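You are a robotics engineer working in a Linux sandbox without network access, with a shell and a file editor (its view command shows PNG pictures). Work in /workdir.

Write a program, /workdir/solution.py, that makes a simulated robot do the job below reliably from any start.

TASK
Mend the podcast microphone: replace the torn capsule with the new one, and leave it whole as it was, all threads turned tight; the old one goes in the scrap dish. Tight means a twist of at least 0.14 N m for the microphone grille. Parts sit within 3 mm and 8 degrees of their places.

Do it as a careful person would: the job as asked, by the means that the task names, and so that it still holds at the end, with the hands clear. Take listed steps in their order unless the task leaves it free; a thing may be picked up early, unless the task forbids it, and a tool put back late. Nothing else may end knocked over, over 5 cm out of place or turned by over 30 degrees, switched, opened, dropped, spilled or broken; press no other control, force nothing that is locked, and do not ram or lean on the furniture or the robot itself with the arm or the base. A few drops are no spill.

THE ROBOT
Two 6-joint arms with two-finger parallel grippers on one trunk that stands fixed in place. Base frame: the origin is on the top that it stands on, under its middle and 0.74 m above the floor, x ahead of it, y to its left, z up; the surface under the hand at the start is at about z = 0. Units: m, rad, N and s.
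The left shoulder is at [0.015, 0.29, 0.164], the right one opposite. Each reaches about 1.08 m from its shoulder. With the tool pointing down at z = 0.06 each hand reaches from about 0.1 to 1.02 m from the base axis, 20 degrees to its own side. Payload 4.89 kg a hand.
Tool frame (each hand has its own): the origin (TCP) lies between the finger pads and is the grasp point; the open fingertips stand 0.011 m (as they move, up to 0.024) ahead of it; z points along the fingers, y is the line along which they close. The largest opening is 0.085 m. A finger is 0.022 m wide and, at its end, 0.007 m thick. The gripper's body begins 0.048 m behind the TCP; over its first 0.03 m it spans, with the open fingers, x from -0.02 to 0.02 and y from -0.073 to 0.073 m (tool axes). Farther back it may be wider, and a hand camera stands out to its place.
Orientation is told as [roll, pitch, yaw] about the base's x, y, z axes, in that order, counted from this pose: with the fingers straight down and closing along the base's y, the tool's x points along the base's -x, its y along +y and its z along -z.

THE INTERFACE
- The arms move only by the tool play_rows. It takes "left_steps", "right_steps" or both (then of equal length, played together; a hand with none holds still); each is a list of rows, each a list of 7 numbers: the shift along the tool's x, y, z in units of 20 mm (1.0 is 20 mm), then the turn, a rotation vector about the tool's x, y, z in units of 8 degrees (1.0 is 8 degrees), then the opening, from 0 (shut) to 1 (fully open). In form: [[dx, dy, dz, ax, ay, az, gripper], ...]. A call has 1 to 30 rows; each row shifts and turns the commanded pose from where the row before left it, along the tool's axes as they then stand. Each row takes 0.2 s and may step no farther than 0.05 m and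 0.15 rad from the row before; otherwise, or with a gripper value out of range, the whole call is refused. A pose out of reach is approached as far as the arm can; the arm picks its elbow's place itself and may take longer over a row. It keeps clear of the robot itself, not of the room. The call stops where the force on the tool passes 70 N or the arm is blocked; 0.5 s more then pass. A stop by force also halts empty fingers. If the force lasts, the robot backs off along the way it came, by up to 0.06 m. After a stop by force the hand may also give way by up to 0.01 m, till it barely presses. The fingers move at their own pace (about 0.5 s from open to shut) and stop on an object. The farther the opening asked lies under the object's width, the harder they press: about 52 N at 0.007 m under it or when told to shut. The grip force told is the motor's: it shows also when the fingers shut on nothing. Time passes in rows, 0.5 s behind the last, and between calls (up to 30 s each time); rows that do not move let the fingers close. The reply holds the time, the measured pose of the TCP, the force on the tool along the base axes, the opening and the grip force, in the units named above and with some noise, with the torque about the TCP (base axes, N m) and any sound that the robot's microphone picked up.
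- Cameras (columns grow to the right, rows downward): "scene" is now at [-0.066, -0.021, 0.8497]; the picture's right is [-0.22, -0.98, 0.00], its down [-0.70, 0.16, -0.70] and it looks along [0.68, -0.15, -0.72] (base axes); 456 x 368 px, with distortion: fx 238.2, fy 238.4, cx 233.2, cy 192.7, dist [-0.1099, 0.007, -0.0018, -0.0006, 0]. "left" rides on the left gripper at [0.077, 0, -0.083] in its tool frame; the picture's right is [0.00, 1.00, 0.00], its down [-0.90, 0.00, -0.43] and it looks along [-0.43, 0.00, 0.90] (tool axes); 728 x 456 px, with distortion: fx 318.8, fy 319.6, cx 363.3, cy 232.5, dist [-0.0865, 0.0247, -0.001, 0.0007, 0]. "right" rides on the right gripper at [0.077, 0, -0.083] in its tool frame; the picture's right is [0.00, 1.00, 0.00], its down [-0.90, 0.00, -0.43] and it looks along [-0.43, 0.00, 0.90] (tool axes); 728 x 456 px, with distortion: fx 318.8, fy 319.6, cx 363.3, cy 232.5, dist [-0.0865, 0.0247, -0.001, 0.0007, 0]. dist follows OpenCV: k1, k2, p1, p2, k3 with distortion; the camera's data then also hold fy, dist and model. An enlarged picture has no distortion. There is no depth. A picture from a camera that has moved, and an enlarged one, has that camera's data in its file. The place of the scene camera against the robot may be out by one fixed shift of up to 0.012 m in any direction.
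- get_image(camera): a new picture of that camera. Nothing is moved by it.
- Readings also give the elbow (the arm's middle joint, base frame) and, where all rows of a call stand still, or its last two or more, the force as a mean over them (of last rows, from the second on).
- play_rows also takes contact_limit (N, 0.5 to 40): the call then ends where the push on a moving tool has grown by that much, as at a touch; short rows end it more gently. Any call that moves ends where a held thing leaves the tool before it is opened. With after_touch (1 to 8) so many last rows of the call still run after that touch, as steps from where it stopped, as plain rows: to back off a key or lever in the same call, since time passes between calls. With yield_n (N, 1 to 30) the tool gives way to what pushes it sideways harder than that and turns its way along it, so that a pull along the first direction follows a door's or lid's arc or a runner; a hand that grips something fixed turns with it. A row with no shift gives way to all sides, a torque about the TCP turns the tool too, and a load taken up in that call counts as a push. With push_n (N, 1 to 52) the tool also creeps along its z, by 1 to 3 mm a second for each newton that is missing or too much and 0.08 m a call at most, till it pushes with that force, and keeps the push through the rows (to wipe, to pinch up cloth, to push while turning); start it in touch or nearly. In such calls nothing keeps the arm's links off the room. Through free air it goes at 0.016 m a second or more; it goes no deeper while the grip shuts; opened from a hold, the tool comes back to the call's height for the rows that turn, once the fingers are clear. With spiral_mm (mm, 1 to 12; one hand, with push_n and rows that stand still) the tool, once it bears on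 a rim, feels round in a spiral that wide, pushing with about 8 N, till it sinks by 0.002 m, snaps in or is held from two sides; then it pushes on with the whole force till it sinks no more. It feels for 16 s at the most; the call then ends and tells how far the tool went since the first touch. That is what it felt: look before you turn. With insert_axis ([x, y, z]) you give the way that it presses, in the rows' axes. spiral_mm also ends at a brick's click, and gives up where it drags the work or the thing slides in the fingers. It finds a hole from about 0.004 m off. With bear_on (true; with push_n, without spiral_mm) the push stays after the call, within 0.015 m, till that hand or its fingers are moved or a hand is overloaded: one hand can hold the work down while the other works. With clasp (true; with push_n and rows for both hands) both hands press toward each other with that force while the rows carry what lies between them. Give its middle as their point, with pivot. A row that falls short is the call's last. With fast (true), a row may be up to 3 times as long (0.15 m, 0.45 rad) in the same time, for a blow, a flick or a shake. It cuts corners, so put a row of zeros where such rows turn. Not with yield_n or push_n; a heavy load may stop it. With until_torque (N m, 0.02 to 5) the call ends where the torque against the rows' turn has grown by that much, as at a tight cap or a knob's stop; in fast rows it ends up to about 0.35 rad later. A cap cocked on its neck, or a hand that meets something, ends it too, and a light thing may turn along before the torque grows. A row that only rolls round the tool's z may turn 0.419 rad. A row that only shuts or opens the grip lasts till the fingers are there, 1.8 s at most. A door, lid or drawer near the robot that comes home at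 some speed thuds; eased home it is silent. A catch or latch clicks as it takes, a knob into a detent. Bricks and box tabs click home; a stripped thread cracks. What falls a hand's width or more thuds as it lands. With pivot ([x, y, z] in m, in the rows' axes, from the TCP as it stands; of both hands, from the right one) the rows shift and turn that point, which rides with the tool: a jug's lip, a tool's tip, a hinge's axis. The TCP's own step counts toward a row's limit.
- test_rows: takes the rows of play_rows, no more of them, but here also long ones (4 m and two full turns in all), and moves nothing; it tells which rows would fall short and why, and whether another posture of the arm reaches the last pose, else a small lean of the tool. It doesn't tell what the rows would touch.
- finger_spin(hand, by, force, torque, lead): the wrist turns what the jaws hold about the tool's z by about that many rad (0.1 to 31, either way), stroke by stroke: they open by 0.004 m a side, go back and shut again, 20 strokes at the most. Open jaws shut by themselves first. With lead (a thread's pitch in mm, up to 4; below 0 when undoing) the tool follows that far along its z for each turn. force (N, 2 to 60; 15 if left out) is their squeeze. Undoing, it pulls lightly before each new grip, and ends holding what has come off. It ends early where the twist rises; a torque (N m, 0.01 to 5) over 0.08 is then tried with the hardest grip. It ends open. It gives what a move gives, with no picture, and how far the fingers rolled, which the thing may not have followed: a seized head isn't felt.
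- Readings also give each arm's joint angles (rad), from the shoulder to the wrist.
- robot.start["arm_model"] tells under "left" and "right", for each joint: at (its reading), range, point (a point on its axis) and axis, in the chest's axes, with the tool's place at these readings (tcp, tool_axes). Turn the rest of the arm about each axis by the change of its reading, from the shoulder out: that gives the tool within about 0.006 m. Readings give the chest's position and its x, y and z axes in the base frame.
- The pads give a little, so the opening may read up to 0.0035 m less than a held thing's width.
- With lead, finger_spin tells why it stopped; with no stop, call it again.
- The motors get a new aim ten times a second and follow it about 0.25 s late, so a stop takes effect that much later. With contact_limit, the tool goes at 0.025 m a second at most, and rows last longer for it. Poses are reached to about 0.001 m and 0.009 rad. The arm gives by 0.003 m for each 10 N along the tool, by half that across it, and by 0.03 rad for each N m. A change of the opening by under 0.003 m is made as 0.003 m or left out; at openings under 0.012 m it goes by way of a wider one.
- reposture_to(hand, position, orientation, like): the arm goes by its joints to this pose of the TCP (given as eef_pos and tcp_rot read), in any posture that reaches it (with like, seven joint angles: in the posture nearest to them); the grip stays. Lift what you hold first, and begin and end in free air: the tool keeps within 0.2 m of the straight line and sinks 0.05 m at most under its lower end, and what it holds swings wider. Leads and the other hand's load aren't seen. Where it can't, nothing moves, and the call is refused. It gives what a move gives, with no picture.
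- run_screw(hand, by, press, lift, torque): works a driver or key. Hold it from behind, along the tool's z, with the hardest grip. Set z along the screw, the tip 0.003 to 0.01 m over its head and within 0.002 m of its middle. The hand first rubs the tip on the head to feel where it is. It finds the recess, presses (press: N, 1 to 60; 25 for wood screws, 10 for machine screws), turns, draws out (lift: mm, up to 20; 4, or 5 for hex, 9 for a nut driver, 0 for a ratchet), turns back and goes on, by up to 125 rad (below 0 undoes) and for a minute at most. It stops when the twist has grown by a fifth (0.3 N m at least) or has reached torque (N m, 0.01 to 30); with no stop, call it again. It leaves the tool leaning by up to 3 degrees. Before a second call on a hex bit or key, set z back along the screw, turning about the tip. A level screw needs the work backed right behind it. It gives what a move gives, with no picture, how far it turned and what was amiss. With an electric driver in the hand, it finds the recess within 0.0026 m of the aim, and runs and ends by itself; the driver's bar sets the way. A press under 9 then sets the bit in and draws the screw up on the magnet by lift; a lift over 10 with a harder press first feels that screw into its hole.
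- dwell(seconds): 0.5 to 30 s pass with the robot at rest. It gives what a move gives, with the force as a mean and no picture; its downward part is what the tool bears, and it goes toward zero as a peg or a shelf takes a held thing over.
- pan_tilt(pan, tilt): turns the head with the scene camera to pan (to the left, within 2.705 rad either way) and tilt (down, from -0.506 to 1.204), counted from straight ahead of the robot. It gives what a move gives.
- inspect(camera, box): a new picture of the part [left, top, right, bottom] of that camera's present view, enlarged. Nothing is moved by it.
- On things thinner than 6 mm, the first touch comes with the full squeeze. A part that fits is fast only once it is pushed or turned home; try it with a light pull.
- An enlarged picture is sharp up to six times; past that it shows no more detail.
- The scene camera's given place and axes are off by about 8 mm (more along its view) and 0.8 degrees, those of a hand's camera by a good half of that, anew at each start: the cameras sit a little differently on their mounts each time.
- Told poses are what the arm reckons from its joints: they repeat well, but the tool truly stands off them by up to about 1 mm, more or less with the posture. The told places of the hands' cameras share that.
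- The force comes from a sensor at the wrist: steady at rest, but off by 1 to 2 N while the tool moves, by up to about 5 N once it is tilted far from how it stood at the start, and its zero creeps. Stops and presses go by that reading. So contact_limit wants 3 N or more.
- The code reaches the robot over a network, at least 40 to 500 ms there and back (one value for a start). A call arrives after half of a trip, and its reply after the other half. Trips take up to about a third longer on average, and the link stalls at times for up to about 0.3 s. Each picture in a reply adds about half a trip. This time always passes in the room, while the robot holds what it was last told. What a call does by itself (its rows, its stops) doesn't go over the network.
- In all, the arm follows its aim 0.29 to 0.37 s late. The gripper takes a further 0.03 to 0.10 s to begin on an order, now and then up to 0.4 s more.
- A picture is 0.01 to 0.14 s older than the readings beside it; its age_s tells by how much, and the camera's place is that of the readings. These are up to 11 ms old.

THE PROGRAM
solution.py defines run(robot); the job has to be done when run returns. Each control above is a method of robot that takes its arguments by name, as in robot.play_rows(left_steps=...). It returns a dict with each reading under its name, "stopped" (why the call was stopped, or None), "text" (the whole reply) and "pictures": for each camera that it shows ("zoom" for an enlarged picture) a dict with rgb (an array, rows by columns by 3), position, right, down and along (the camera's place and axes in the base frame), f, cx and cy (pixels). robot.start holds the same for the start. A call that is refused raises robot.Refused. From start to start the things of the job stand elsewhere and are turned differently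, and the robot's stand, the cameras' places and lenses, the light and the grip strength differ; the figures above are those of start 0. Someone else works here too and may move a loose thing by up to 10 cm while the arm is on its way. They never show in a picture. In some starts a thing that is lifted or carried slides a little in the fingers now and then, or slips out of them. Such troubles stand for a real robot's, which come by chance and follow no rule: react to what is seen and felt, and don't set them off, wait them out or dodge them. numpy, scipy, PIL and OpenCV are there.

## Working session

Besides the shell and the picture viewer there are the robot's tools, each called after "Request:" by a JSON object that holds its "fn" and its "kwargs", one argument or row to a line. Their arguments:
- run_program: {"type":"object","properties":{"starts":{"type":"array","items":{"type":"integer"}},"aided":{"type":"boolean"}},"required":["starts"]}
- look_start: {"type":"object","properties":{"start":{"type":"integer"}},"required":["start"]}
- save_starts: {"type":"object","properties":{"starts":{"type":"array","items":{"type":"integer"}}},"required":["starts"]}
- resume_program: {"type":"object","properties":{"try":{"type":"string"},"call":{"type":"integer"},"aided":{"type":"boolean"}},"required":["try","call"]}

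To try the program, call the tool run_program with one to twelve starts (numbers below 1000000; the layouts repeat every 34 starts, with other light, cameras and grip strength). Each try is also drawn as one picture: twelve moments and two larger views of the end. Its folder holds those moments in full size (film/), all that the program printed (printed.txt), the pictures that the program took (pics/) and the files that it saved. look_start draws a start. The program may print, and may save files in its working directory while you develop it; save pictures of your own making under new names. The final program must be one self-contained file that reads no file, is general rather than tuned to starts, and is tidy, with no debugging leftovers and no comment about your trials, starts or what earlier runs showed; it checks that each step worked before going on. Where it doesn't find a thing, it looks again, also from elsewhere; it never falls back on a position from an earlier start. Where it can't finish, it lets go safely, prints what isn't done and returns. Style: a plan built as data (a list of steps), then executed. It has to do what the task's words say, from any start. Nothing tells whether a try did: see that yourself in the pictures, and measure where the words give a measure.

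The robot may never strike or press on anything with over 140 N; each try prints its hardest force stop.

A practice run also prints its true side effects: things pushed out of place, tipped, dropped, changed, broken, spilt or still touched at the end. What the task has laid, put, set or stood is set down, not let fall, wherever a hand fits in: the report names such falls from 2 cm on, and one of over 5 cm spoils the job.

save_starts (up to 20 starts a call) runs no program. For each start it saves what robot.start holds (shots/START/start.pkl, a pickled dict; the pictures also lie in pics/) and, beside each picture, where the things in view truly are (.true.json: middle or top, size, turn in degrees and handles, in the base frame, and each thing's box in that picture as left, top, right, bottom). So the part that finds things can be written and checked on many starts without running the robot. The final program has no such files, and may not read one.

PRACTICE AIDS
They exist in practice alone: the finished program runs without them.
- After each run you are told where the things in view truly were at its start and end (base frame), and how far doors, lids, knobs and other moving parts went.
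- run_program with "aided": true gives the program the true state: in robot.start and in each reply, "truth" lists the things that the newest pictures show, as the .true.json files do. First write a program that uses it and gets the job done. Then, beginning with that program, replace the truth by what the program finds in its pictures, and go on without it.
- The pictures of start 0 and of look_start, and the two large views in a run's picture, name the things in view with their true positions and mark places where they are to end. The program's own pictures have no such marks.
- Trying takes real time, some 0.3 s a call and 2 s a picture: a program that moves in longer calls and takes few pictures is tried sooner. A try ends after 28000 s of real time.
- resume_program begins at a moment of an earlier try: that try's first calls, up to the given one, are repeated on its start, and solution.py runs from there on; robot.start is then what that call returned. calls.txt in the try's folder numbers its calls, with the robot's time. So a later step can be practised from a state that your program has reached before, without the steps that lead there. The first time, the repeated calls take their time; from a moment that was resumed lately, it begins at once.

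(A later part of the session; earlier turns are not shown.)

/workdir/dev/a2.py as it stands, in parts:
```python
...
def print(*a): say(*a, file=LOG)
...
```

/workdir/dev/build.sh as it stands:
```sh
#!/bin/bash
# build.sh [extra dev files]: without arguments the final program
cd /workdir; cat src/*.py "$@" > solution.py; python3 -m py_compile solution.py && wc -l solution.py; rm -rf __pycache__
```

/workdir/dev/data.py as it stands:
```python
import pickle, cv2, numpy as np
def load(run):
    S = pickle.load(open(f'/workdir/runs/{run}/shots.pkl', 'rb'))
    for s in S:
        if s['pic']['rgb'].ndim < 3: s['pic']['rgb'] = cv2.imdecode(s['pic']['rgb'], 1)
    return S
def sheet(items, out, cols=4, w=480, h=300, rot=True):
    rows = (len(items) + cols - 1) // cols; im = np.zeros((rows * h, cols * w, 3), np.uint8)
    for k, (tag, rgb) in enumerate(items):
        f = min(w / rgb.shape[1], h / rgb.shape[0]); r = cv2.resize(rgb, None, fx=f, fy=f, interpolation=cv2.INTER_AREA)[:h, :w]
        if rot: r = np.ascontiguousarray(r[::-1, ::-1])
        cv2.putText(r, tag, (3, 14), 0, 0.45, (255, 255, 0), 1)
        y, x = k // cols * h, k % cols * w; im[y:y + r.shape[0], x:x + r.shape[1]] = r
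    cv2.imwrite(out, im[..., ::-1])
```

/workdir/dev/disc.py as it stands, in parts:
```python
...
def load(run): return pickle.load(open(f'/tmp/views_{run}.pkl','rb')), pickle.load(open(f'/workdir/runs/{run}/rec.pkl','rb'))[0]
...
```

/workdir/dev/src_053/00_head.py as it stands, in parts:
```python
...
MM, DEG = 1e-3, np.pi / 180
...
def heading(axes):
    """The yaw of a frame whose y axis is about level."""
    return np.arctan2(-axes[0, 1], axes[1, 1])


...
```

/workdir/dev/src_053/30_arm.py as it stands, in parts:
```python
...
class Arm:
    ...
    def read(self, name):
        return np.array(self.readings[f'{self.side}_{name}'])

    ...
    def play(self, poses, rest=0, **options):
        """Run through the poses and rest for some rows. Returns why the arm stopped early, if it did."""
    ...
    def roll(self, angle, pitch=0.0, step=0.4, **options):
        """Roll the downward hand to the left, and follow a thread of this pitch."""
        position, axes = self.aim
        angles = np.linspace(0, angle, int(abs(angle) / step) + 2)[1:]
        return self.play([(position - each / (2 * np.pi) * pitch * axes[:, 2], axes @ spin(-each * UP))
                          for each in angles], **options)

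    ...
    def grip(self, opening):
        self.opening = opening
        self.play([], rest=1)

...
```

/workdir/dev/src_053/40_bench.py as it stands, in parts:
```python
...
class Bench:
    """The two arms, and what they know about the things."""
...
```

View /workdir/runs/055_start1001/film.png

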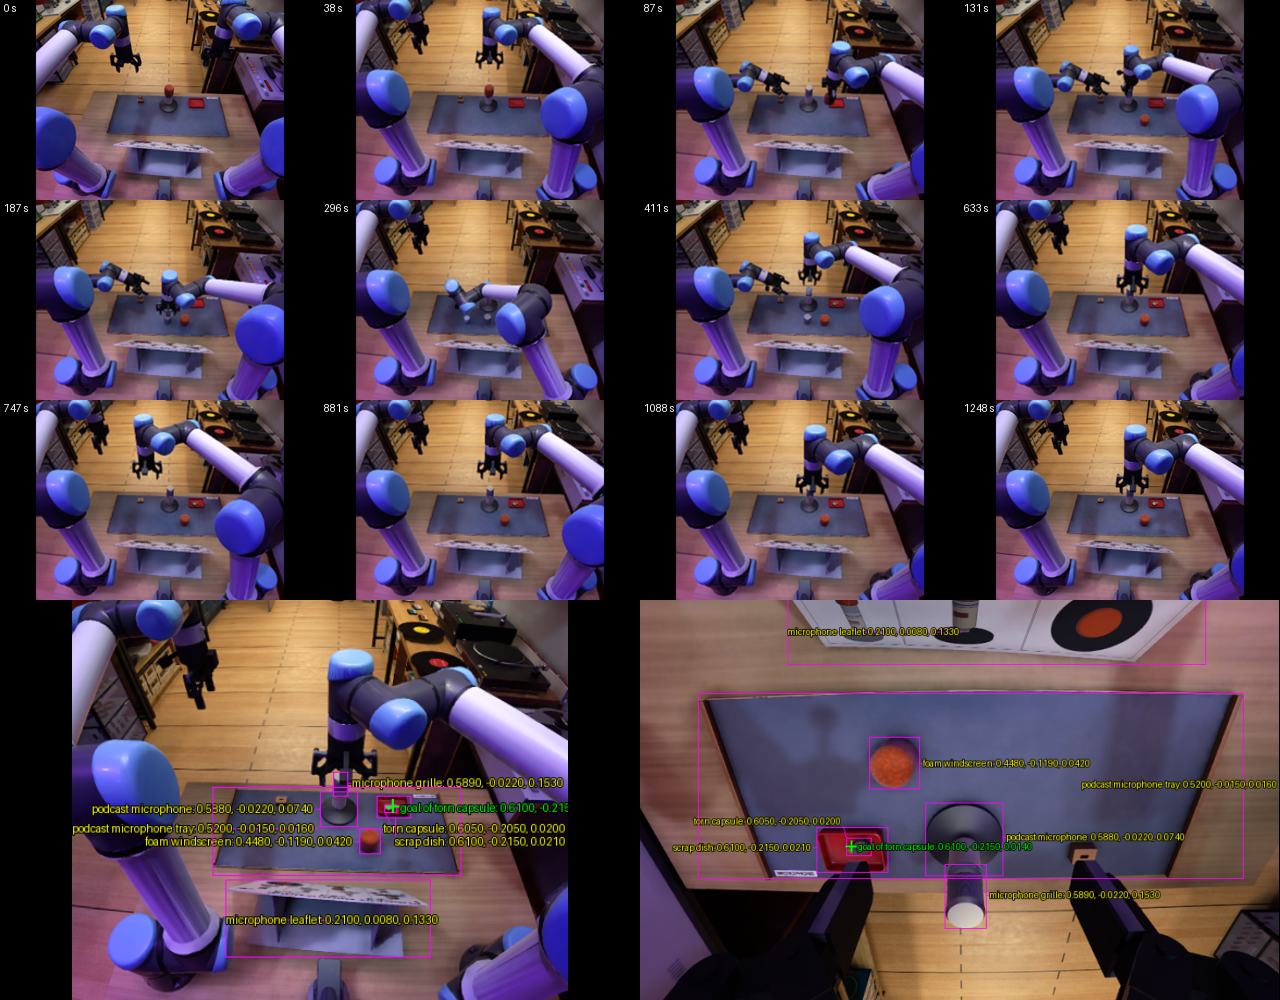

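```bash
cd /workdir; ls runs/055_start1001/pics | grep png | tr '\n' ' ' | cut -c1-3000; echo; sed -n 1,5p runs/055_start1001/calls.txt | cut -c1-250; cat dev/pics.py; cat dev/rec.py
```

```text
000_left.png 000_right.png 000_scene.png 004_zoom.png 005_zoom.png 010_zoom.png 015_zoom.png 020_zoom.png 024_zoom.png 027_zoom.png 032_zoom.png 033_zoom.png 036_zoom.png 037_zoom.png 041_zoom.png 064_zoom.png 065_zoom.png 069_zoom.png 075_zoom.png 077_zoom.png 082_zoom.png 128_zoom.png 129_zoom.png 135_zoom.png 139_zoom.png 142_zoom.png 146_zoom.png 151_zoom.png 152_zoom.png 157_zoom.png 162_zoom.png 164_zoom.png 169_zoom.png 170_zoom.png 179_zoom.png 180_zoom.png 195_zoom.png 203_zoom.png 209_zoom.png 213_zoom.png 221_zoom.png 222_zoom.png 225_zoom.png 226_zoom.png 228_zoom.png 229_zoom.png 251_zoom.png 252_zoom.png 256_zoom.png 262_zoom.png 268_zoom.png 269_zoom.png 270_zoom.png 274_zoom.png 279_zoom.png 287_zoom.png 288_zoom.png 292_zoom.png 293_zoom.png 295_zoom.png 296_zoom.png 304_zoom.png 305_zoom.png 308_zoom.png 313_zoom.png 321_zoom.png 324_zoom.png 325_zoom.png 328_zoom.png 329_zoom.png 388_zoom.png 389_zoom.png 393_zoom.png 394_zoom.png 399_zoom.png 400_zoom.png 403_zoom.png 404_zoom.png 405_zoom.png 410_zoom.png 418_zoom.png 419_zoom.png 420_zoom.png 423_zoom.png 424_zoom.png 425_zoom.png 429_zoom.png 430_zoom.png 433_zoom.png 434_zoom.png 435_zoom.png 438_zoom.png 439_zoom.png 441_zoom.png 446_zoom.png 447_zoom.png 448_zoom.png 450_zoom.png 451_zoom.png 452_zoom.png 456_zoom.png 457_zoom.png 460_zoom.png 461_zoom.png 462_zoom.png 465_zoom.png 466_zoom.png 468_zoom.png 473_zoom.png 474_zoom.png 475_zoom.png 478_zoom.png 479_zoom.png 480_zoom.png 484_zoom.png 485_zoom.png 488_zoom.png 489_zoom.png 490_zoom.png 493_zoom.png 494_zoom.png 495_zoom.png 501_zoom.png 502_zoom.png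 503_zoom.png 506_zoom.png 507_zoom.png 508_zoom.png 511_zoom.png 512_zoom.png 513_zoom.png 517_zoom.png 518_zoom.png 519_zoom.png 522_zoom.png 523_zoom.png 524_zoom.png 529_zoom.png 530_zoom.png 531_zoom.png 535_zoom.png 536_zoom.png 537_zoom.png 540_zoom.png 541_zoom.png 544_zoom.png 545_zoom.png 546_zoom.png 550_zoom.png 551_zoom.png 552_zoom.png 557_zoom.png 558_zoom.png 559_zoom.png 562_zoom.png 563_zoom.png 564_zoom.png 567_zoom.png 568_zoom.png 570_zoom.png 573_zoom.png 574_zoom.png 575_zoom.png 578_zoom.png 579_zoom.png 580_zoom.png 585_zoom.png 586_zoom.png 587_zoom.png 590_zoom.png 591_zoom.png 592_zoom.png 595_zoom.png 596_zoom.png 597_zoom.png 600_zoom.png 601_zoom.png 602_zoom.png 605_zoom.png 606_zoom.png 607_zoom.png 613_zoom.png 614_zoom.png 615_zoom.png 618_zoom.png 619_zoom.png 620_zoom.png 623_zoom.png 624_zoom.png 625_zoom.png 628_zoom.png 629_zoom.png 630_zoom.png 634_zoom.png 635_zoom.png 636_zoom.png 641_zoom.png 642_zoom.png 643_zoom.png 646_zoom.png 647_zoom.png 648_zoom.png 651_zoom.png 652_zoom.png 653_zoom.png 657_zoom.png 658_zoom.png 659_zoom.png 662_zoom.png 663_zoom.png 664_zoom.png 

1 2.9 s play_rows
2 5.5 s play_rows
3 5.6 s inspect
4 8.9 s inspect
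5 11.0 s play_rows
"""pics.py RUN call-numbers...: the pictures of these inspect calls -> /tmp/s.png"""
import sys; sys.path.insert(0,'/workdir/dev')
from data import *
start,calls=pickle.load(open(f'/workdir/runs/{sys.argv[1]}/rec.pkl','rb'))
items=[]
for n in sys.argv[2:]:
    name,k,r=calls[int(n)-1]
    im=cv2.imdecode(r['pictures']['zoom']['rgb'],1); items.append((f"#{n} {k['camera']}",(255*(im/255.)**0.7).astype(np.uint8)))
sheet(items,'/tmp/s.png',cols=min(3,len(items)),w=560,h=560*456//728+1)


# ---- dev wrapper
import pickle, traceback
class Recorder:
    def __init__(s, robot): s.robot, s.start, s.Refused, s.calls = robot, robot.start, robot.Refused, []
    def __getattr__(s, name):
        def call(**k):
            try: r = getattr(s.robot, name)(**k)
            except s.Refused as e:
                s.calls.append((name, k, str(e))); raise
            q = dict(r); q['pictures'] = {c: {**p, 'rgb': cv2.imencode('.png', p['rgb'])[1]} for c, p in (r.get('pictures') or {}).items()}
            s.calls.append((name, k, q)); return r
        return call
real_run = run
def run(robot):
    rec = Recorder(robot)
    try: real_run(rec)
    except Exception: print(traceback.format_exc()[-900:])
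    finally: pickle.dump((robot.start, rec.calls), open('rec.pkl', 'wb'))
```

```bash
cd /workdir && dev/build.sh dev/rec.py && sed -n 296,400p runs/055_start1001/calls.txt | awk '{printf "%s:%s:%s ", $1,$2,substr($4,1,1)}'; cat dev/mkresume.py
```

```text
1445 solution.py
296:454.0:p 297:455.1:p 298:461.6:p 299:463.4:p 300:466.9:p 301:467.9:p 302:469.0:p 303:470.1:p 304:471.1:p 305:472.2:p 306:477.5:p 307:478.5:p 308:482.0:p 309:483.0:p 310:484.1:p 311:485.1:p 312:486.2:p 313:487.3:p 314:492.0:p 315:493.1:p 316:496.6:p 317:497.7:p 318:498.7:p 319:499.8:p 320:500.8:p 321:502.0:p 322:504.9:p 323:506.0:p 324:507.8:p 325:508.9:p 326:509.9:p 327:511.0:p 328:512.0:p 329:513.3:p 330:514.5:p 331:515.8:p 332:517.0:p 333:518.3:p 334:519.5:p 335:520.8:p 336:522.0:p 337:523.3:p 338:524.5:p 339:525.8:p 340:527.8:p 341:528.7:p 342:533.1:p 343:534.2:p 344:534.2:i 345:534.3:i 346:535.9:p 347:536.9:p 348:538.0:p 349:538.0:i 350:538.1:i 351:539.3:p 352:540.2:p 353:541.2:p 354:541.3:i 355:541.4:i 356:544.8:p 357:545.9:p 358:545.9:i 359:547.1:i 360:552.3:i 361:555.6:p 362:556.6:p 363:558.3:p 364:559.3:p 365:559.4:i 366:560.7:p 367:562.9:p 368:565.4:p 369:566.6:p 370:568.3:p 371:569.4:p 372:569.4:i 373:572.5:i 374:581.2:i 375:584.2:p 376:585.3:p 377:585.3:i 378:588.2:i 379:596.5:i 380:600.3:p 381:601.3:p 382:601.4:i 383:604.4:i 384:614.6:p 385:615.7:p 386:615.8:i 387:618.6:i 388:625.9:i 389:629.2:p 390:630.3:p 391:630.3:i 392:633.2:i 393:642.2:i 394:644.4:p 395:645.3:p 396:646.9:p 397:648.0:p 398:648.0:i 399:650.8:i 400:658.6:i """mkresume.py RUN OV STEP [python edits]: builds a harness that goes on with the plan from the state at that overlay"""
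import sys,pickle,subprocess
run,ov,step=sys.argv[1],int(sys.argv[2]),int(sys.argv[3]); extra=sys.argv[4] if len(sys.argv)>4 else 'pass'
V=[v for v in pickle.load(open(f'/tmp/views_{run}.pkl','rb')) if v['ov']<=ov]
S=dict(things={n:(p.tolist(),a.tolist(),s) for n,(p,a,s) in V[-1]['things'].items()},stack=V[-1]['stack'],
       mounts={v['side']:[m.tolist() for m in v['mount']] for v in V})
open('/tmp/exp_res.py','w').write(f'''

# ---- experiment
STATE = {S!r}
def run(robot):
    class W:
        Refused = robot.Refused
        start = dict(robot.start, pictures={{s: robot.get_image(camera=s)['pictures'][s] for s in ('left', 'right')}})
        def __getattr__(s, name): return getattr(robot, name)
    bench, errors = Bench(W()), (Setback, robot.Refused)
    T = bench.things
    for n, (p, a, s) in STATE['things'].items():
        T[n].position, T[n].axes, T[n].state = np.array(p), np.array(a), s
    bench.mic.dress([T[n] for n in STATE['stack']])
    bench.mat = Body(MAT_SHAPE, bench.mic.position + [-0.066, 0, 0])
    for arm in (bench.hand, bench.helper): arm.mount.position, arm.mount.axes = map(np.array, STATE['mounts'][arm.side])
    {extra}
    print([carry_out(bench, step, errors) for step in PLAN[{step}:]]); withdraw(bench)
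''')
subprocess.run(['dev/build.sh','/tmp/exp_res.py','dev/rec.py'])
```

Request:
{"fn": "run_program", "kwargs": {
  "starts": [1001,1011]
}}

```text
start 1001: the program ran to its end; ended at 545 s after 359 calls; force stops 0; side effects: none; picture: runs/056_start1001/film.png
truly, at the start (base frame, m): foam windscreen middle [0.59, -0.015, 0.164], turned 90.0 degrees; new capsule middle [0.62, 0.185, 0.045], turned 90.0 degrees; microphone grille middle [0.59, -0.015, 0.153], turned 90.0 degrees; scrap dish top [0.61, -0.215, 0.014], turned 90.0 degrees; podcast microphone middle [0.59, -0.015, 0.074], turned 90.0 degrees; scrap dish middle [0.61, -0.215, 0.021], turned 90.0 degrees; podcast microphone tray middle [0.52, -0.015, 0.016], turned 90.0 degrees
truly, at the end (base frame, m): foam windscreen middle [0.594, -0.014, 0.164], turned 88.0 degrees; new capsule middle [0.594, -0.014, 0.151], turned 91.0 degrees; microphone grille middle [0.594, -0.014, 0.153], turned 105.0 degrees; torn capsule middle [0.605, -0.206, 0.02], turned -164.0 degrees; scrap dish top [0.61, -0.215, 0.014], turned 90.0 degrees; podcast microphone middle [0.594, -0.014, 0.074], turned 91.0 degrees; podcast microphone tray middle [0.52, -0.015, 0.016], turned 90.0 degrees; scrap dish middle [0.61, -0.215, 0.021], turned 90.0 degrees
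The microphone is mended.

start 1011: the program ran to its end; ended at 619 s after 364 calls; force stops 0; side effects: none; picture: runs/056_start1011/film.png
truly, at the start (base frame, m): foam windscreen middle [0.59, 0.035, 0.164], turned 90.0 degrees; new capsule middle [0.62, 0.235, 0.045], turned 90.0 degrees; microphone grille middle [0.59, 0.035, 0.153], turned 90.0 degrees; scrap dish top [0.61, -0.165, 0.014], turned 90.0 degrees; scrap dish middle [0.61, -0.165, 0.021], turned 90.0 degrees; podcast microphone middle [0.59, 0.035, 0.074], turned 90.0 degrees; podcast microphone tray middle [0.52, 0.035, 0.016], turned 90.0 degrees; reel deck zero button middle [0.592, -0.625, 0.154], slid to -0.0 (shut 0.0, open 0.002); reel deck stop button middle [0.634, -0.625, 0.154], slid to -0.0 (shut 0.0, open 0.002); reel deck play button middle [0.676, -0.625, 0.154], slid to -0.0 (shut 0.0, open 0.002)
truly, at the end (base frame, m): foam windscreen middle [0.589, 0.034, 0.164], turned 83.0 degrees; new capsule middle [0.589, 0.034, 0.151], turned 92.0 degrees; microphone grille middle [0.589, 0.034, 0.153], turned 106.0 degrees; torn capsule middle [0.609, -0.162, 0.02], turned -155.0 degrees; scrap dish top [0.61, -0.165, 0.014], turned 90.0 degrees; podcast microphone middle [0.589, 0.034, 0.074], turned 91.0 degrees; podcast microphone tray middle [0.52, 0.035, 0.016], turned 90.0 degrees; scrap dish middle [0.61, -0.165, 0.021], turned 90.0 degrees
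truly, parts that move: reel deck zero button slides from 0 (shut) to 2 (open) mm: -0 at the start, -0 to -0 on the way, -0 at the end; reel deck stop button slides from 0 (shut) to 2 (open) mm: -0 at the start, -0 to -0 on the way, -0 at the end; reel deck play button slides from 0 (shut) to 2 (open) mm: -0 at the start, -0 to -0 on the way, -0 at the end
The microphone is mended.
```

```bash
cd /workdir && cat > /tmp/exp_t.py <<'EOF'


# ---- experiment
def run(robot):
    class W:
        Refused = robot.Refused
        start = dict(robot.start, pictures={s: robot.get_image(camera=s)['pictures'][s] for s in ('left', 'right')})
        def __getattr__(s, name): return getattr(robot, name)
    bench = Bench(W()); hand = bench.hand
    def say(t): print(t, hand.position, round(heading(hand.axes) / DEG, 1), 'F', hand.readings.get('right_mean force', hand.read('contact_force')), 'T', hand.read('torque'), 'w', hand.width, hand.read('gripper_force'))
    say('start'); hand.opening = 0.041
    hand.play([], rest=2); say('now')
    for _ in range(3):
        hand.roll(-0.05, rest=2); say('step')
    hand.grip(0.062); hand.play([], rest=2); say('open')
EOF
dev/build.sh /tmp/exp_t.py; python3 - <<'EOF'
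import sys; sys.path.insert(0,'/workdir/dev')
from data import *
items=[(n,(255*(cv2.imread(f'/workdir/runs/055_start1001/pics/{n}_zoom.png')/255.)**0.7).astype(np.uint8)) for n in ('328','329','388','389','393','394','399','400','403')]
sheet(items,'/tmp/s.png',cols=3,w=560,h=560*456//728+1)
EOF
grep -h -A45 '== screw_on' /tmp/log_054_start54.txt | tail -1 >/dev/null; awk '/== screw_on/{f=1} f' /tmp/log_054_start54.txt | sed -n 38,75p | cut -c1-190
```

```text
1440 solution.py
   . #309 t482.2 r n18 [0.5397, -0.0651, 0.1657] [-0.002, 0.002, -2.288] F [0.3, -0.6, 0.1] Tz 0.04 w 0.0473 g 22.0  
   . #310 t483.2 r n1 [0.5399, -0.0652, 0.1668] [-0.002, 0.002, -2.288] F [-0.55, -0.58, -0.73] Tz -0.01 w 0.0623 g 0.1  
   . #311 t486.7 r n14 [0.5399, -0.0657, 0.1666] [-0.002, -0.005, 3.117] F [-0.6, -0.3, 0.0] Tz 0.01 w 0.0623 g 0.0  
   . #312 t487.7 r n2 [0.5399, -0.0657, 0.1666] [0.009, 0.003, 3.112] F [-0.6, -0.3, 0.1] Tz 0.0 w 0.0623 g 0.0  
   . #313 t488.7 r n2 [0.5398, -0.066, 0.1667] [-0.002, -0.004, 3.112] F [-0.5, -0.3, 0.1] Tz 0.0 w 0.0623 g 0.1  
   . #314 t489.8 r n2 [0.5398, -0.066, 0.1667] [-0.002, -0.004, 3.112] F [-0.41, -0.4, 0.0] Tz 0.0 w 0.0623 g 0.0  
   . #315 t490.8 r n1 [0.5408, -0.0656, 0.167] [-0.002, -0.003, 3.103] F [-0.64, 0.16, 1.19] Tz 0.02 w 0.0469 g 22.3  
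   . #316 t492.0 r n3 [0.5408, -0.0656, 0.167] [-0.002, -0.003, 3.103] F [0.0, -0.3, 0.7] Tz 0.0 w 0.0469 g 22.8  row 3 (right hand): the force on the tool changed by as much as 
   . #317 t494.9 r n18 [0.5388, -0.0664, 0.1667] [0.002, -0.002, 0.704] F [-0.6, -0.8, 0.0] Tz -0.15 w 0.0469 g 22.8  row 10 (right hand): the torque grew by the amount asked; the co
   . #318 t495.9 r n1 [0.5389, -0.0663, 0.1668] [0.002, -0.001, 0.708] F [-0.41, -0.58, 0.11] Tz 0.01 w 0.0619 g 0.0  
   . #319 t497.9 r n7 [0.5391, -0.0661, 0.1668] [0.001, -0.002, 3.119] F [-0.5, -0.3, -0.2] Tz 0.01 w 0.0619 g 0.2  
   . #320 t499.0 r n2 [0.5401, -0.0658, 0.1655] [0.0, -0.002, 3.115] F [-0.4, -0.3, 0.1] Tz 0.0 w 0.0619 g 0.1  
   . #321 t500.0 r n2 [0.5401, -0.0661, 0.1669] [0.0, -0.002, 3.105] F [-0.2, -0.7, -0.3] Tz -0.01 w 0.0619 g 0.0  
   . #322 t501.0 r n2 [0.5401, -0.0661, 0.1668] [0.0, -0.002, 3.106] F [-0.33, -0.43, -0.1] Tz -0.01 w 0.0619 g 0.1  
   . #323 t502.0 r n1 [0.5401, -0.0656, 0.167] [-0.002, -0.002, 3.105] F [-0.12, 0.58, 0.16] Tz -0.01 w 0.0469 g 22.2  
   . #324 t503.3 r n3 [0.5401, -0.0656, 0.167] [-0.002, -0.002, 3.063] F [-0.51, -0.74, -0.04] Tz 0.17 w 0.0469 g 21.5  
   . #325 t504.5 r n3 [0.5401, -0.0656, 0.167] [0.0, -0.002, 3.013] F [-0.36, -0.88, 0.02] Tz 0.19 w 0.0469 g 21.5  
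   . #326 t505.7 r n3 [0.5401, -0.0656, 0.167] [0.0, -0.002, 2.963] F [-0.55, -0.74, -0.01] Tz 0.24 w 0.0469 g 21.9  
   . #327 t506.9 r n3 [0.5401, -0.0657, 0.167] [0.0, -0.002, 2.917] F [-0.33, -1.01, -0.14] Tz 0.22 w 0.0469 g 21.6  
   . #328 t508.2 r n3 [0.5401, -0.0657, 0.167] [0.0, -0.002, 2.866] F [-0.2, -1.01, -0.07] Tz 0.25 w 0.0469 g 21.7  
   . #329 t509.4 r n3 [0.5401, -0.0657, 0.167] [-0.002, -0.002, 2.82] F [0.15, -0.89, -0.07] Tz 0.34 w 0.0469 g 21.8  
   . #330 t510.4 r n1 [0.5401, -0.0657, 0.167] [-0.002, -0.001, 2.803] F [-0.15, -0.57, -0.21] Tz -0.01 w 0.0619 g 0.0  
   . #331 t511.3 r n1 [0.5396, -0.0659, 0.1863] [-0.002, -0.001, 2.803] F [-0.2, -0.1, -0.5] Tz -0.02 w 0.0619 g 0.0  
   . #332 t516.1 r n21 [0.5403, -0.066, 0.2367] [-0.004, 0.002, -0.002] F [-0.2, -0.4, -0.2] Tz -0.01 w 0.0619 g 0.0  
   . #333 t517.1 r n2 [0.5401, -0.0661, 0.2355] [0.005, -0.007, 0.0] F [-0.3, -0.6, 0.0] Tz 0.0 w 0.0619 g 0.1  
  > measure ov[86, 87] mic .5 -66.2  10.0] | grille 0.74 [0.83, 0.65] [540.4 -66.1 120.1]
== pick_up foam t517.1
   . #336 t521.1 r n7 [0.3956, -0.1727, 0.2347] [0.004, -0.004, 0.0] F [0.0, -0.4, 0.0] Tz 0.01 w 0.0759 g 0.0  
   . #337 t522.1 r n2 [0.3956, -0.1726, 0.2358] [0.002, -0.002, 0.0] F [-0.1, -0.3, -0.5] Tz 0.0 w 0.0759 g 0.1  
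  > confirm ov[88] foam ag [0.78] [ 395.3 -173.2   10.0]
  > confirm ov[89] dish ag [0.78] [ 557.9 -265.9   10.0]
   . #339 t523.4 r n2 [0.3956, -0.1726, 0.2358] [0.002, -0.002, 0.0] F [-0.1, -0.2, 0.0] Tz 0.0 w 0.0759 g 0.0  
   . #340 t524.4 r n2 [0.3955, -0.1737, 0.2358] [0.002, -0.002, 0.0] F [0.1, -0.4, -0.2] Tz -0.01 w 0.0759 g 0.1  
   . #341 t526.3 r n6 [0.3944, -0.174, 0.1011] [-0.002, 0.003, 0.0] F [-0.2, -0.5, 0.0] Tz 0.02 w 0.0759 g 0.0  
   . #342 t527.3 r n2 [0.3955, -0.173, 0.1013] [-0.002, 0.003, 0.0] F [-0.4, -0.5, 0.1] Tz 0.01 w 0.0759 g 0.0  
  > confirm ov[90] foam ag [0.92] [ 395.8 -172.4   10.0]
   . #344 t530.8 r n13 [0.3957, -0.1721, 0.0414] [-0.002, 0.003, 0.0] F [-0.1, -0.5, 0.6] Tz 0.02 w 0.0759 g 0.1  
   . #345 t531.8 r n1 [0.3957, -0.172, 0.0418] [-0.002, 0.003, 0.0] F [-0.31, -0.53, 1.38] Tz 0.02 w 0.0567 g 1.6  
```

View /tmp/s.png

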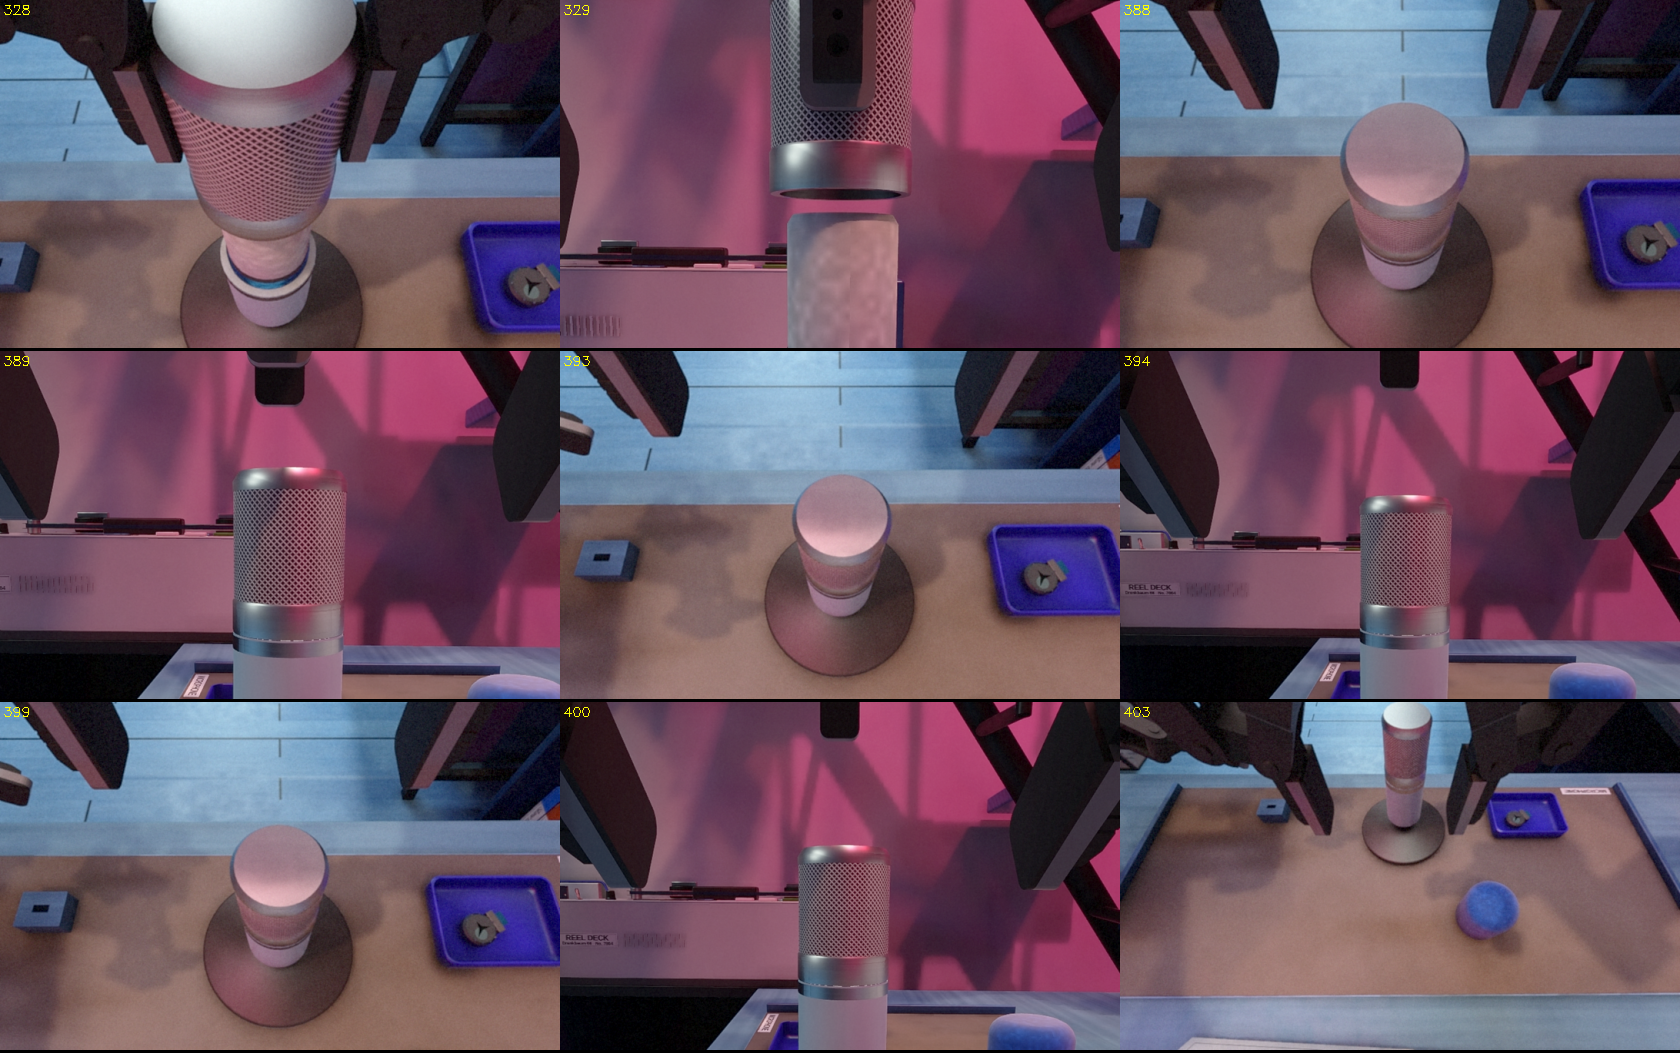

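Request:
{"fn": "resume_program", "kwargs": {
  "try": "055_start1001",
  "call": 333
}}

```text
start 1001: the program ran to its end; ended at 526 s after 8 calls; force stops 0; side effects: none; picture: runs/057_start1001/film.png
truly, at the start (base frame, m): foam windscreen middle [0.59, -0.015, 0.164], turned 90.0 degrees; new capsule middle [0.62, 0.185, 0.045], turned 90.0 degrees; microphone grille middle [0.59, -0.015, 0.153], turned 90.0 degrees; scrap dish top [0.61, -0.215, 0.014], turned 90.0 degrees; podcast microphone middle [0.59, -0.015, 0.074], turned 90.0 degrees; scrap dish middle [0.61, -0.215, 0.021], turned 90.0 degrees; podcast microphone tray middle [0.52, -0.015, 0.016], turned 90.0 degrees
truly, at the end (base frame, m): foam windscreen middle [0.448, -0.119, 0.042], turned 90.0 degrees; microphone grille middle [0.591, -0.021, 0.153], turned 57.0 degrees; torn capsule middle [0.605, -0.205, 0.02], turned -156.0 degrees; scrap dish top [0.61, -0.215, 0.014], turned 90.0 degrees; podcast microphone middle [0.591, -0.021, 0.074], turned 51.0 degrees; podcast microphone tray middle [0.52, -0.015, 0.016], turned 90.0 degrees; scrap dish middle [0.61, -0.215, 0.021], turned 90.0 degrees; microphone leaflet middle [0.21, 0.008, 0.133], turned 87.0 degrees
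start [ 0.5943 -0.0161  0.1631] 166.1 F [4.3, -5.78, -6.4] T [-0.4   0.04  0.16] w 0.0468 27.6
now [ 0.5942 -0.0161  0.163 ] 166.1 F [4.28, -5.43, -6.41] T [-0.38  0.06  0.16] w 0.0468 27.6
step [ 0.5941 -0.0159  0.163 ] 163.7 F [4.06, -6.49, -6.21] T [-0.52  0.1   0.2 ] w 0.0468 27.6
step [ 0.5937 -0.0161  0.1629] 160.6 F [3.91, -6.72, -6.11] T [-0.61  0.1   0.21] w 0.0468 27.7
step [ 0.5938 -0.0159  0.163 ] 158.0 F [3.0, -7.02, -5.67] T [-0.56  0.28  0.22] w 0.0468 27.4
open [ 0.5933 -0.0156  0.1631] 158.0 F [0.49, -0.29, -0.84] T [ 0.07  0.03 -0.02] w 0.0619 0.0
```

```bash
cd /workdir && cat > solution.py <<'EOF'
def run(robot):
    s = robot.start
    print({k: s[k] for k in s if k.startswith('right_') and 'joint' not in k and 'elbow' not in k}, s['stopped'], s.get('heard'))
    r = robot.dwell(seconds=0.5)
    print({k: r[k] for k in r if k.startswith('right_') and ('force' in k or 'torque' in k)})
EOF
```

```text
(no output)
```

Request:
{"fn": "resume_program", "kwargs": {
  "try": "055_start1001",
  "call": 321
}}

```text
start 1001: the program ran to its end; ended at 503 s after 1 calls; force stops 0; side effects: mic grille is still touched; picture: runs/058_start1001/film.png
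truly, at the start (base frame, m): foam windscreen middle [0.59, -0.015, 0.164], turned 90.0 degrees; new capsule middle [0.62, 0.185, 0.045], turned 90.0 degrees; microphone grille middle [0.59, -0.015, 0.153], turned 90.0 degrees; scrap dish top [0.61, -0.215, 0.014], turned 90.0 degrees; podcast microphone middle [0.59, -0.015, 0.074], turned 90.0 degrees; scrap dish middle [0.61, -0.215, 0.021], turned 90.0 degrees; podcast microphone tray middle [0.52, -0.015, 0.016], turned 90.0 degrees
truly, at the end (base frame, m): foam windscreen middle [0.448, -0.119, 0.042], turned 90.0 degrees; new capsule middle [0.592, -0.014, 0.151], turned 91.0 degrees; microphone grille middle [0.592, -0.014, 0.153], turned -116.0 degrees; torn capsule middle [0.605, -0.205, 0.02], turned -156.0 degrees; scrap dish top [0.61, -0.215, 0.014], turned 90.0 degrees; podcast microphone middle [0.592, -0.014, 0.074], turned 91.0 degrees; podcast microphone tray middle [0.52, -0.015, 0.016], turned 90.0 degrees; scrap dish middle [0.61, -0.215, 0.021], turned 90.0 degrees; microphone leaflet middle [0.21, 0.008, 0.133], turned 87.0 degrees
{'right_eef_pos': [0.593, -0.0144, 0.1655], 'right_tcp_rot': [-0.002, 0.0, -3.138], 'right_contact_force': [0.5, -0.2, 0.2], 'right_torque': [0.04, 0.02, -0.01], 'right_gripper_width': 0.0475, 'right_gripper_force': 30.4} stopped in row 3 (right hand): the force on the tool changed by as much as was asked; the commanded pose now lies on the row's line, as far along as the tool got None
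{'right_contact_force': [0.3, -0.1, -0.3], 'right_mean force': [0.38, -0.28, 0.08], 'right_torque': [0.0, 0.03, -0.01], 'right_gripper_force': 30.6}
```

Request:
{"fn": "resume_program", "kwargs": {
  "try": "055_start1001",
  "call": 322
}}

```text
start 1001: the program ran to its end; ended at 506 s after 1 calls; force stops 0; side effects: mic grille is still touched; picture: runs/059_start1001/film.png
truly, at the start (base frame, m): foam windscreen middle [0.59, -0.015, 0.164], turned 90.0 degrees; new capsule middle [0.62, 0.185, 0.045], turned 90.0 degrees; microphone grille middle [0.59, -0.015, 0.153], turned 90.0 degrees; scrap dish top [0.61, -0.215, 0.014], turned 90.0 degrees; podcast microphone middle [0.59, -0.015, 0.074], turned 90.0 degrees; scrap dish middle [0.61, -0.215, 0.021], turned 90.0 degrees; podcast microphone tray middle [0.52, -0.015, 0.016], turned 90.0 degrees
truly, at the end (base frame, m): foam windscreen middle [0.448, -0.119, 0.042], turned 90.0 degrees; microphone grille middle [0.592, -0.014, 0.153], turned 107.0 degrees; torn capsule middle [0.605, -0.205, 0.02], turned -156.0 degrees; scrap dish top [0.61, -0.215, 0.014], turned 90.0 degrees; podcast microphone middle [0.592, -0.014, 0.074], turned 91.0 degrees; podcast microphone tray middle [0.52, -0.015, 0.016], turned 90.0 degrees; scrap dish middle [0.61, -0.215, 0.021], turned 90.0 degrees; microphone leaflet middle [0.21, 0.008, 0.133], turned 87.0 degrees
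{'right_eef_pos': [0.5924, -0.0146, 0.1651], 'right_tcp_rot': [-0.002, -0.002, 0.758], 'right_contact_force': [-0.4, 0.4, 0.5], 'right_torque': [-0.02, 0.02, -0.15], 'right_gripper_width': 0.0475, 'right_gripper_force': 30.4} stopped in row 9 (right hand): the torque grew by the amount asked; the commanded pose is now the measured one None
{'right_contact_force': [-0.1, 0.4, -0.2], 'right_mean force': [0.0, 0.38, -0.15], 'right_torque': [-0.05, 0.0, -0.15], 'right_gripper_force': 30.6}
```

Request:
{"fn": "resume_program", "kwargs": {
  "try": "055_start1001",
  "call": 328
}}

```text
start 1001: the program ran to its end; ended at 513 s after 1 calls; force stops 0; side effects: mic grille is still touched; picture: runs/060_start1001/film.png
truly, at the start (base frame, m): foam windscreen middle [0.59, -0.015, 0.164], turned 90.0 degrees; new capsule middle [0.62, 0.185, 0.045], turned 90.0 degrees; microphone grille middle [0.59, -0.015, 0.153], turned 90.0 degrees; scrap dish top [0.61, -0.215, 0.014], turned 90.0 degrees; podcast microphone middle [0.59, -0.015, 0.074], turned 90.0 degrees; scrap dish middle [0.61, -0.215, 0.021], turned 90.0 degrees; podcast microphone tray middle [0.52, -0.015, 0.016], turned 90.0 degrees
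truly, at the end (base frame, m): foam windscreen middle [0.448, -0.119, 0.042], turned 90.0 degrees; microphone grille middle [0.583, -0.013, 0.158], turned 78.0 degrees; torn capsule middle [0.605, -0.205, 0.02], turned -156.0 degrees; scrap dish top [0.61, -0.215, 0.014], turned 90.0 degrees; podcast microphone middle [0.59, -0.011, 0.079], turned 64.0 degrees; podcast microphone tray middle [0.52, -0.015, 0.016], turned 90.0 degrees; scrap dish middle [0.61, -0.215, 0.021], turned 90.0 degrees; microphone leaflet middle [0.21, 0.008, 0.133], turned 87.0 degrees
{'right_eef_pos': [0.5945, -0.0127, 0.1634], 'right_tcp_rot': [-0.017, 0.0, 3.142], 'right_contact_force': [5.3, 3.7, -6.8], 'right_mean force': [1.18, -0.29, -0.95], 'right_torque': [0.4, -0.01, -0.17], 'right_gripper_width': 0.0468, 'right_gripper_force': 29.7} None None
{'right_contact_force': [5.0, 3.6, -7.6], 'right_mean force': [5.05, 3.78, -7.54], 'right_torque': [0.44, -0.15, -0.16], 'right_gripper_force': 27.9}
```

Request:
{"fn": "resume_program", "kwargs": {
  "try": "055_start1001",
  "call": 327
}}

```text
start 1001: the program ran to its end; ended at 512 s after 1 calls; force stops 0; side effects: none; picture: runs/061_start1001/film.png
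truly, at the start (base frame, m): foam windscreen middle [0.59, -0.015, 0.164], turned 90.0 degrees; new capsule middle [0.62, 0.185, 0.045], turned 90.0 degrees; microphone grille middle [0.59, -0.015, 0.153], turned 90.0 degrees; scrap dish top [0.61, -0.215, 0.014], turned 90.0 degrees; podcast microphone middle [0.59, -0.015, 0.074], turned 90.0 degrees; scrap dish middle [0.61, -0.215, 0.021], turned 90.0 degrees; podcast microphone tray middle [0.52, -0.015, 0.016], turned 90.0 degrees
truly, at the end (base frame, m): foam windscreen middle [0.448, -0.119, 0.042], turned 90.0 degrees; microphone grille middle [0.592, -0.014, 0.153], turned 107.0 degrees; torn capsule middle [0.605, -0.205, 0.02], turned -156.0 degrees; scrap dish top [0.61, -0.215, 0.014], turned 90.0 degrees; podcast microphone middle [0.592, -0.014, 0.074], turned 91.0 degrees; podcast microphone tray middle [0.52, -0.015, 0.016], turned 90.0 degrees; scrap dish middle [0.61, -0.215, 0.021], turned 90.0 degrees; microphone leaflet middle [0.21, 0.008, 0.133], turned 87.0 degrees
{'right_eef_pos': [0.5933, -0.0141, 0.166], 'right_tcp_rot': [0.005, -0.003, -3.136], 'right_contact_force': [0.3, -0.2, -0.5], 'right_mean force': [0.47, -0.04, -0.5], 'right_torque': [0.04, 0.02, 0.0], 'right_gripper_width': 0.0624, 'right_gripper_force': 0.0} None None
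{'right_contact_force': [0.7, 0.0, -0.6], 'right_mean force': [0.46, -0.01, -0.47], 'right_torque': [0.0, 0.09, -0.01], 'right_gripper_force': 0.0}
```

```bash
cd /workdir && cat > dev/forces.py <<'EOF'
import pickle,glob,sys,numpy as np
rows=[]
for f in sorted(glob.glob('/workdir/runs/0[45]*/rec.pkl')):
    if f.split('/')[3][:3] not in ('048','049','050','054','056'): continue
    start,calls=pickle.load(open(f,'rb')); tare=None; out=[]; steps=[]; prev=None
    for i,(n,k,r) in enumerate(calls):
        if n!='play_rows' or 'right_steps' not in k or isinstance(r,str): continue
        R=np.array(k['right_steps']); op=R[-1,6]*0.085
        if abs(op-0.041)<1e-4:
            F=np.array(r['right_contact_force'])-tare; T=np.array(r['right_torque'])
            if len(R)==1 and abs(R[0,:6]).max()==0 and prev>0.05: out.append(np.r_[np.hypot(*F[:2]),F[2],np.hypot(*T[:2])])
            if len(R)==3 and abs(R[0,5])>0.1:
                F=np.array(r['right_mean force'])-tare; steps.append(np.r_[np.hypot(*F[:2]),F[2],np.hypot(*T[:2]),T[2]])
        elif 'right_mean force' in r: tare=np.array(r['right_mean force'])
        prev=op
    if out and steps:
        out,steps=np.array(out),np.array(steps)
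        print(f.split('/')[3], 'grips',len(out), abs(out).max(0).round(2), 'steps',len(steps), abs(steps).max(0).round(2))
EOF
python3 dev/forces.py; awk '{printf "%s:%s:%s ", $1,$2,substr($4,1,1)}' runs/055_start1011/calls.txt | tr ' ' '\n' | sed -n 232,300p | tr '\n' ' '; ls runs/055_start1011/pics | grep png | tail -32 | tr '\n' ' '
```

```text
048_start69 grips 5 [2.95 1.   0.21] steps 7 [2.13 0.77 0.13 0.38]
048_start70 grips 5 [6.25 0.67 0.3 ] steps 9 [6.14 0.28 0.17 0.4 ]
048_start71 grips 5 [4.1  2.59 0.14] steps 7 [0.88 3.04 0.11 0.31]
048_start72 grips 5 [0.61 3.23 0.17] steps 7 [1.38 0.22 0.29 0.76]
048_start73 grips 5 [4.85 1.2  0.16] steps 8 [3.04 0.85 0.16 0.53]
048_start74 grips 5 [3.6  0.53 0.15] steps 6 [0.45 0.42 0.15 0.42]
048_start75 grips 5 [2.95 0.98 0.15] steps 5 [4.94 1.15 0.24 0.27]
048_start76 grips 5 [6.66 2.03 0.13] steps 7 [4.15 0.83 0.17 0.45]
048_start77 grips 5 [3.58 2.36 0.06] steps 8 [4.85 0.54 0.14 0.43]
048_start78 grips 5 [3.4  2.57 0.11] steps 6 [0.74 2.21 0.09 0.3 ]
048_start79 grips 5 [0.53 0.48 0.09] steps 7 [2.17 0.38 0.17 0.45]
048_start80 grips 5 [3.85 2.74 0.08] steps 8 [2.86 1.   0.15 0.28]
049_start81 grips 5 [0.92 0.25 0.31] steps 9 [2.44 0.57 0.11 0.43]
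049_start82 grips 5 [3.69 2.46 0.3 ] steps 7 [2.39 0.48 0.17 0.43]
049_start83 grips 5 [1.02 0.87 0.1 ] steps 8 [3.78 0.71 0.17 0.32]
049_start84 grips 5 [0.98 2.42 0.07] steps 7 [1.33 0.26 0.08 0.45]
049_start85 grips 5 [0.71 2.42 0.3 ] steps 8 [1.63 0.12 0.1  0.4 ]
049_start86 grips 5 [0.57 2.96 0.19] steps 7 [1.32 1.2  0.19 0.48]
049_start87 grips 5 [3.77 2.12 0.27] steps 6 [0.61 0.25 0.08 0.71]
049_start88 grips 5 [0.77 2.3  0.18] steps 6 [0.81 0.35 0.22 0.73]
049_start89 grips 5 [3.24 2.84 0.23] steps 6 [0.42 0.48 0.23 1.01]
049_start90 grips 5 [3.54 0.58 0.13] steps 6 [2.67 0.28 0.14 0.54]
049_start91 grips 5 [3.04 0.67 0.09] steps 5 [0.75 0.19 0.1  0.43]
049_start92 grips 5 [3.51 1.22 0.12] steps 6 [0.88 0.64 0.12 0.52]
050_start81 grips 5 [2.86 0.45 0.2 ] steps 5 [3.44 0.53 0.12 0.53]
050_start93 grips 5 [3.61 0.49 0.11] steps 9 [1.63 0.28 0.15 0.34]
050_start94 grips 5 [3.17 2.42 0.17] steps 5 [1.42 0.52 0.16 0.62]
050_start95 grips 5 [3.96 1.75 0.16] steps 6 [2.73 0.35 0.11 0.47]
050_start96 grips 5 [0.59 2.99 0.09] steps 7 [1.17 2.43 0.16 0.37]
050_start97 grips 5 [3.76 0.38 0.16] steps 6 [4.07 2.68 0.21 0.57]
050_start98 grips 5 [4.27 2.35 0.13] steps 6 [1.82 2.87 0.14 0.46]
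054_start12 grips 5 [3.63 1.83 0.29] steps 8 [3.8  0.91 0.21 0.5 ]
054_start26 grips 5 [3.83 2.22 0.08] steps 7 [3.27 2.61 0.06 0.4 ]
054_start30 grips 5 [3.56 0.76 0.11] steps 8 [1.85 0.33 0.09 0.77]
054_start37 grips 5 [1.83 2.2  0.2 ] steps 6 [1.31 3.13 0.22 0.65]
054_start4 grips 5 [0.91 2.35 0.08] steps 4 [0.59 0.67 0.29 0.27]
054_start42 grips 5 [3.84 1.93 0.12] steps 5 [1.53 0.5  0.06 0.43]
054_start54 grips 5 [3.31 2.6  0.13] steps 6 [0.66 0.12 0.13 0.34]
054_start75 grips 5 [4.11 1.68 0.21] steps 5 [4.93 0.65 0.15 0.26]
054_start81 grips 5 [0.91 3.04 0.06] steps 7 [0.71 0.43 0.16 0.46]
054_start99 grips 5 [3.68 2.2  0.11] steps 7 [3.73 3.16 0.23 0.73]
056_start1001 grips 5 [0.98 2.73 0.14] steps 6 [0.74 0.38 0.12 0.34]
056_start1011 grips 5 [2.81 2.41 0.21] steps 9 [4.79 2.67 0.14 0.54]
232:400.1:p 233:400.4:i 234:401.2:i 235:405.9:p 236:407.1:p 237:408.3:p 238:408.5:i 239:408.9:i 240:411.9:p 241:412.1:i 242:412.5:i 243:416.2:p 244:419.4:p 245:420.6:p 246:421.8:p 247:423.2:p 248:424.4:p 249:424.6:i 250:424.9:i 251:428.9:p 252:430.1:p 253:430.3:i 254:433.0:p 255:434.2:p 256:436.1:p 257:437.2:p 258:437.5:i 259:439.9:p 260:441.1:p 261:443.8:p 262:446.0:p 263:447.2:p 264:447.4:i 265:448.8:i 266:453.8:i 267:457.9:p 268:459.3:p 269:461.1:p 270:462.3:p 271:462.6:i 272:466.3:p 273:468.1:p 274:469.3:p 275:471.5:p 276:473.6:p 277:473.9:i 278:477.2:p 279:478.4:p 280:479.6:p 281:479.9:i 282:480.2:i 283:482.9:p 284:484.1:p 285:484.4:i 286:484.7:i 287:488.0:p 288:489.2:p 289:492.8:p 290:494.0:p 291:496.7:p 292:497.9:p 293:499.1:p 294:500.3:p 295:501.5:p 296:502.8:p 297:509.0:p 298:511.1:p 299:514.7:p 300:515.9:p 258_zoom.png 264_zoom.png 271_zoom.png 272_zoom.png 277_zoom.png 278_zoom.png 280_zoom.png 281_zoom.png 288_zoom.png 289_zoom.png 293_zoom.png 298_zoom.png 304_zoom.png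 305_zoom.png 306_zoom.png 312_zoom.png 318_zoom.png 323_zoom.png 324_zoom.png 327_zoom.png 328_zoom.png 383_zoom.png 384_zoom.png 386_zoom.png 391_zoom.png 399_zoom.png 402_zoom.png 403_zoom.png 405_zoom.png 406_zoom.png 415_zoom.png 416_zoom.png 
```

```bash
cd /workdir && python3 - <<'EOF'
import sys; sys.path.insert(0,'/workdir/dev')
from data import *
items=[(n,(255*(cv2.imread(f'/workdir/runs/055_start1011/pics/{n}_zoom.png')/255.)**0.7).astype(np.uint8)) for n in ('293','298','304','305','306','312')]
sheet(items,'/tmp/s.png',cols=3,w=480,h=480*456//728+1)
EOF
cat dev/ed.py
```

```text
def sub(f, *pairs):
    p='/workdir/src/'+f; s=open(p).read()
    for a,b in zip(pairs[::2],pairs[1::2]):
        assert s.count(a)==1,(s.count(a),a)
        s=s.replace(a,b)
    open(p,'w').write(s)
def between(f,a,b,new):
    p='/workdir/src/'+f; s=open(p).read()
    assert s.count(a)==1,(s.count(a),a)
    i=s.index(a); j=s.index(b,i+len(a)) if b else len(s)
    open(p,'w').write(s[:i]+new+s[j:])
```

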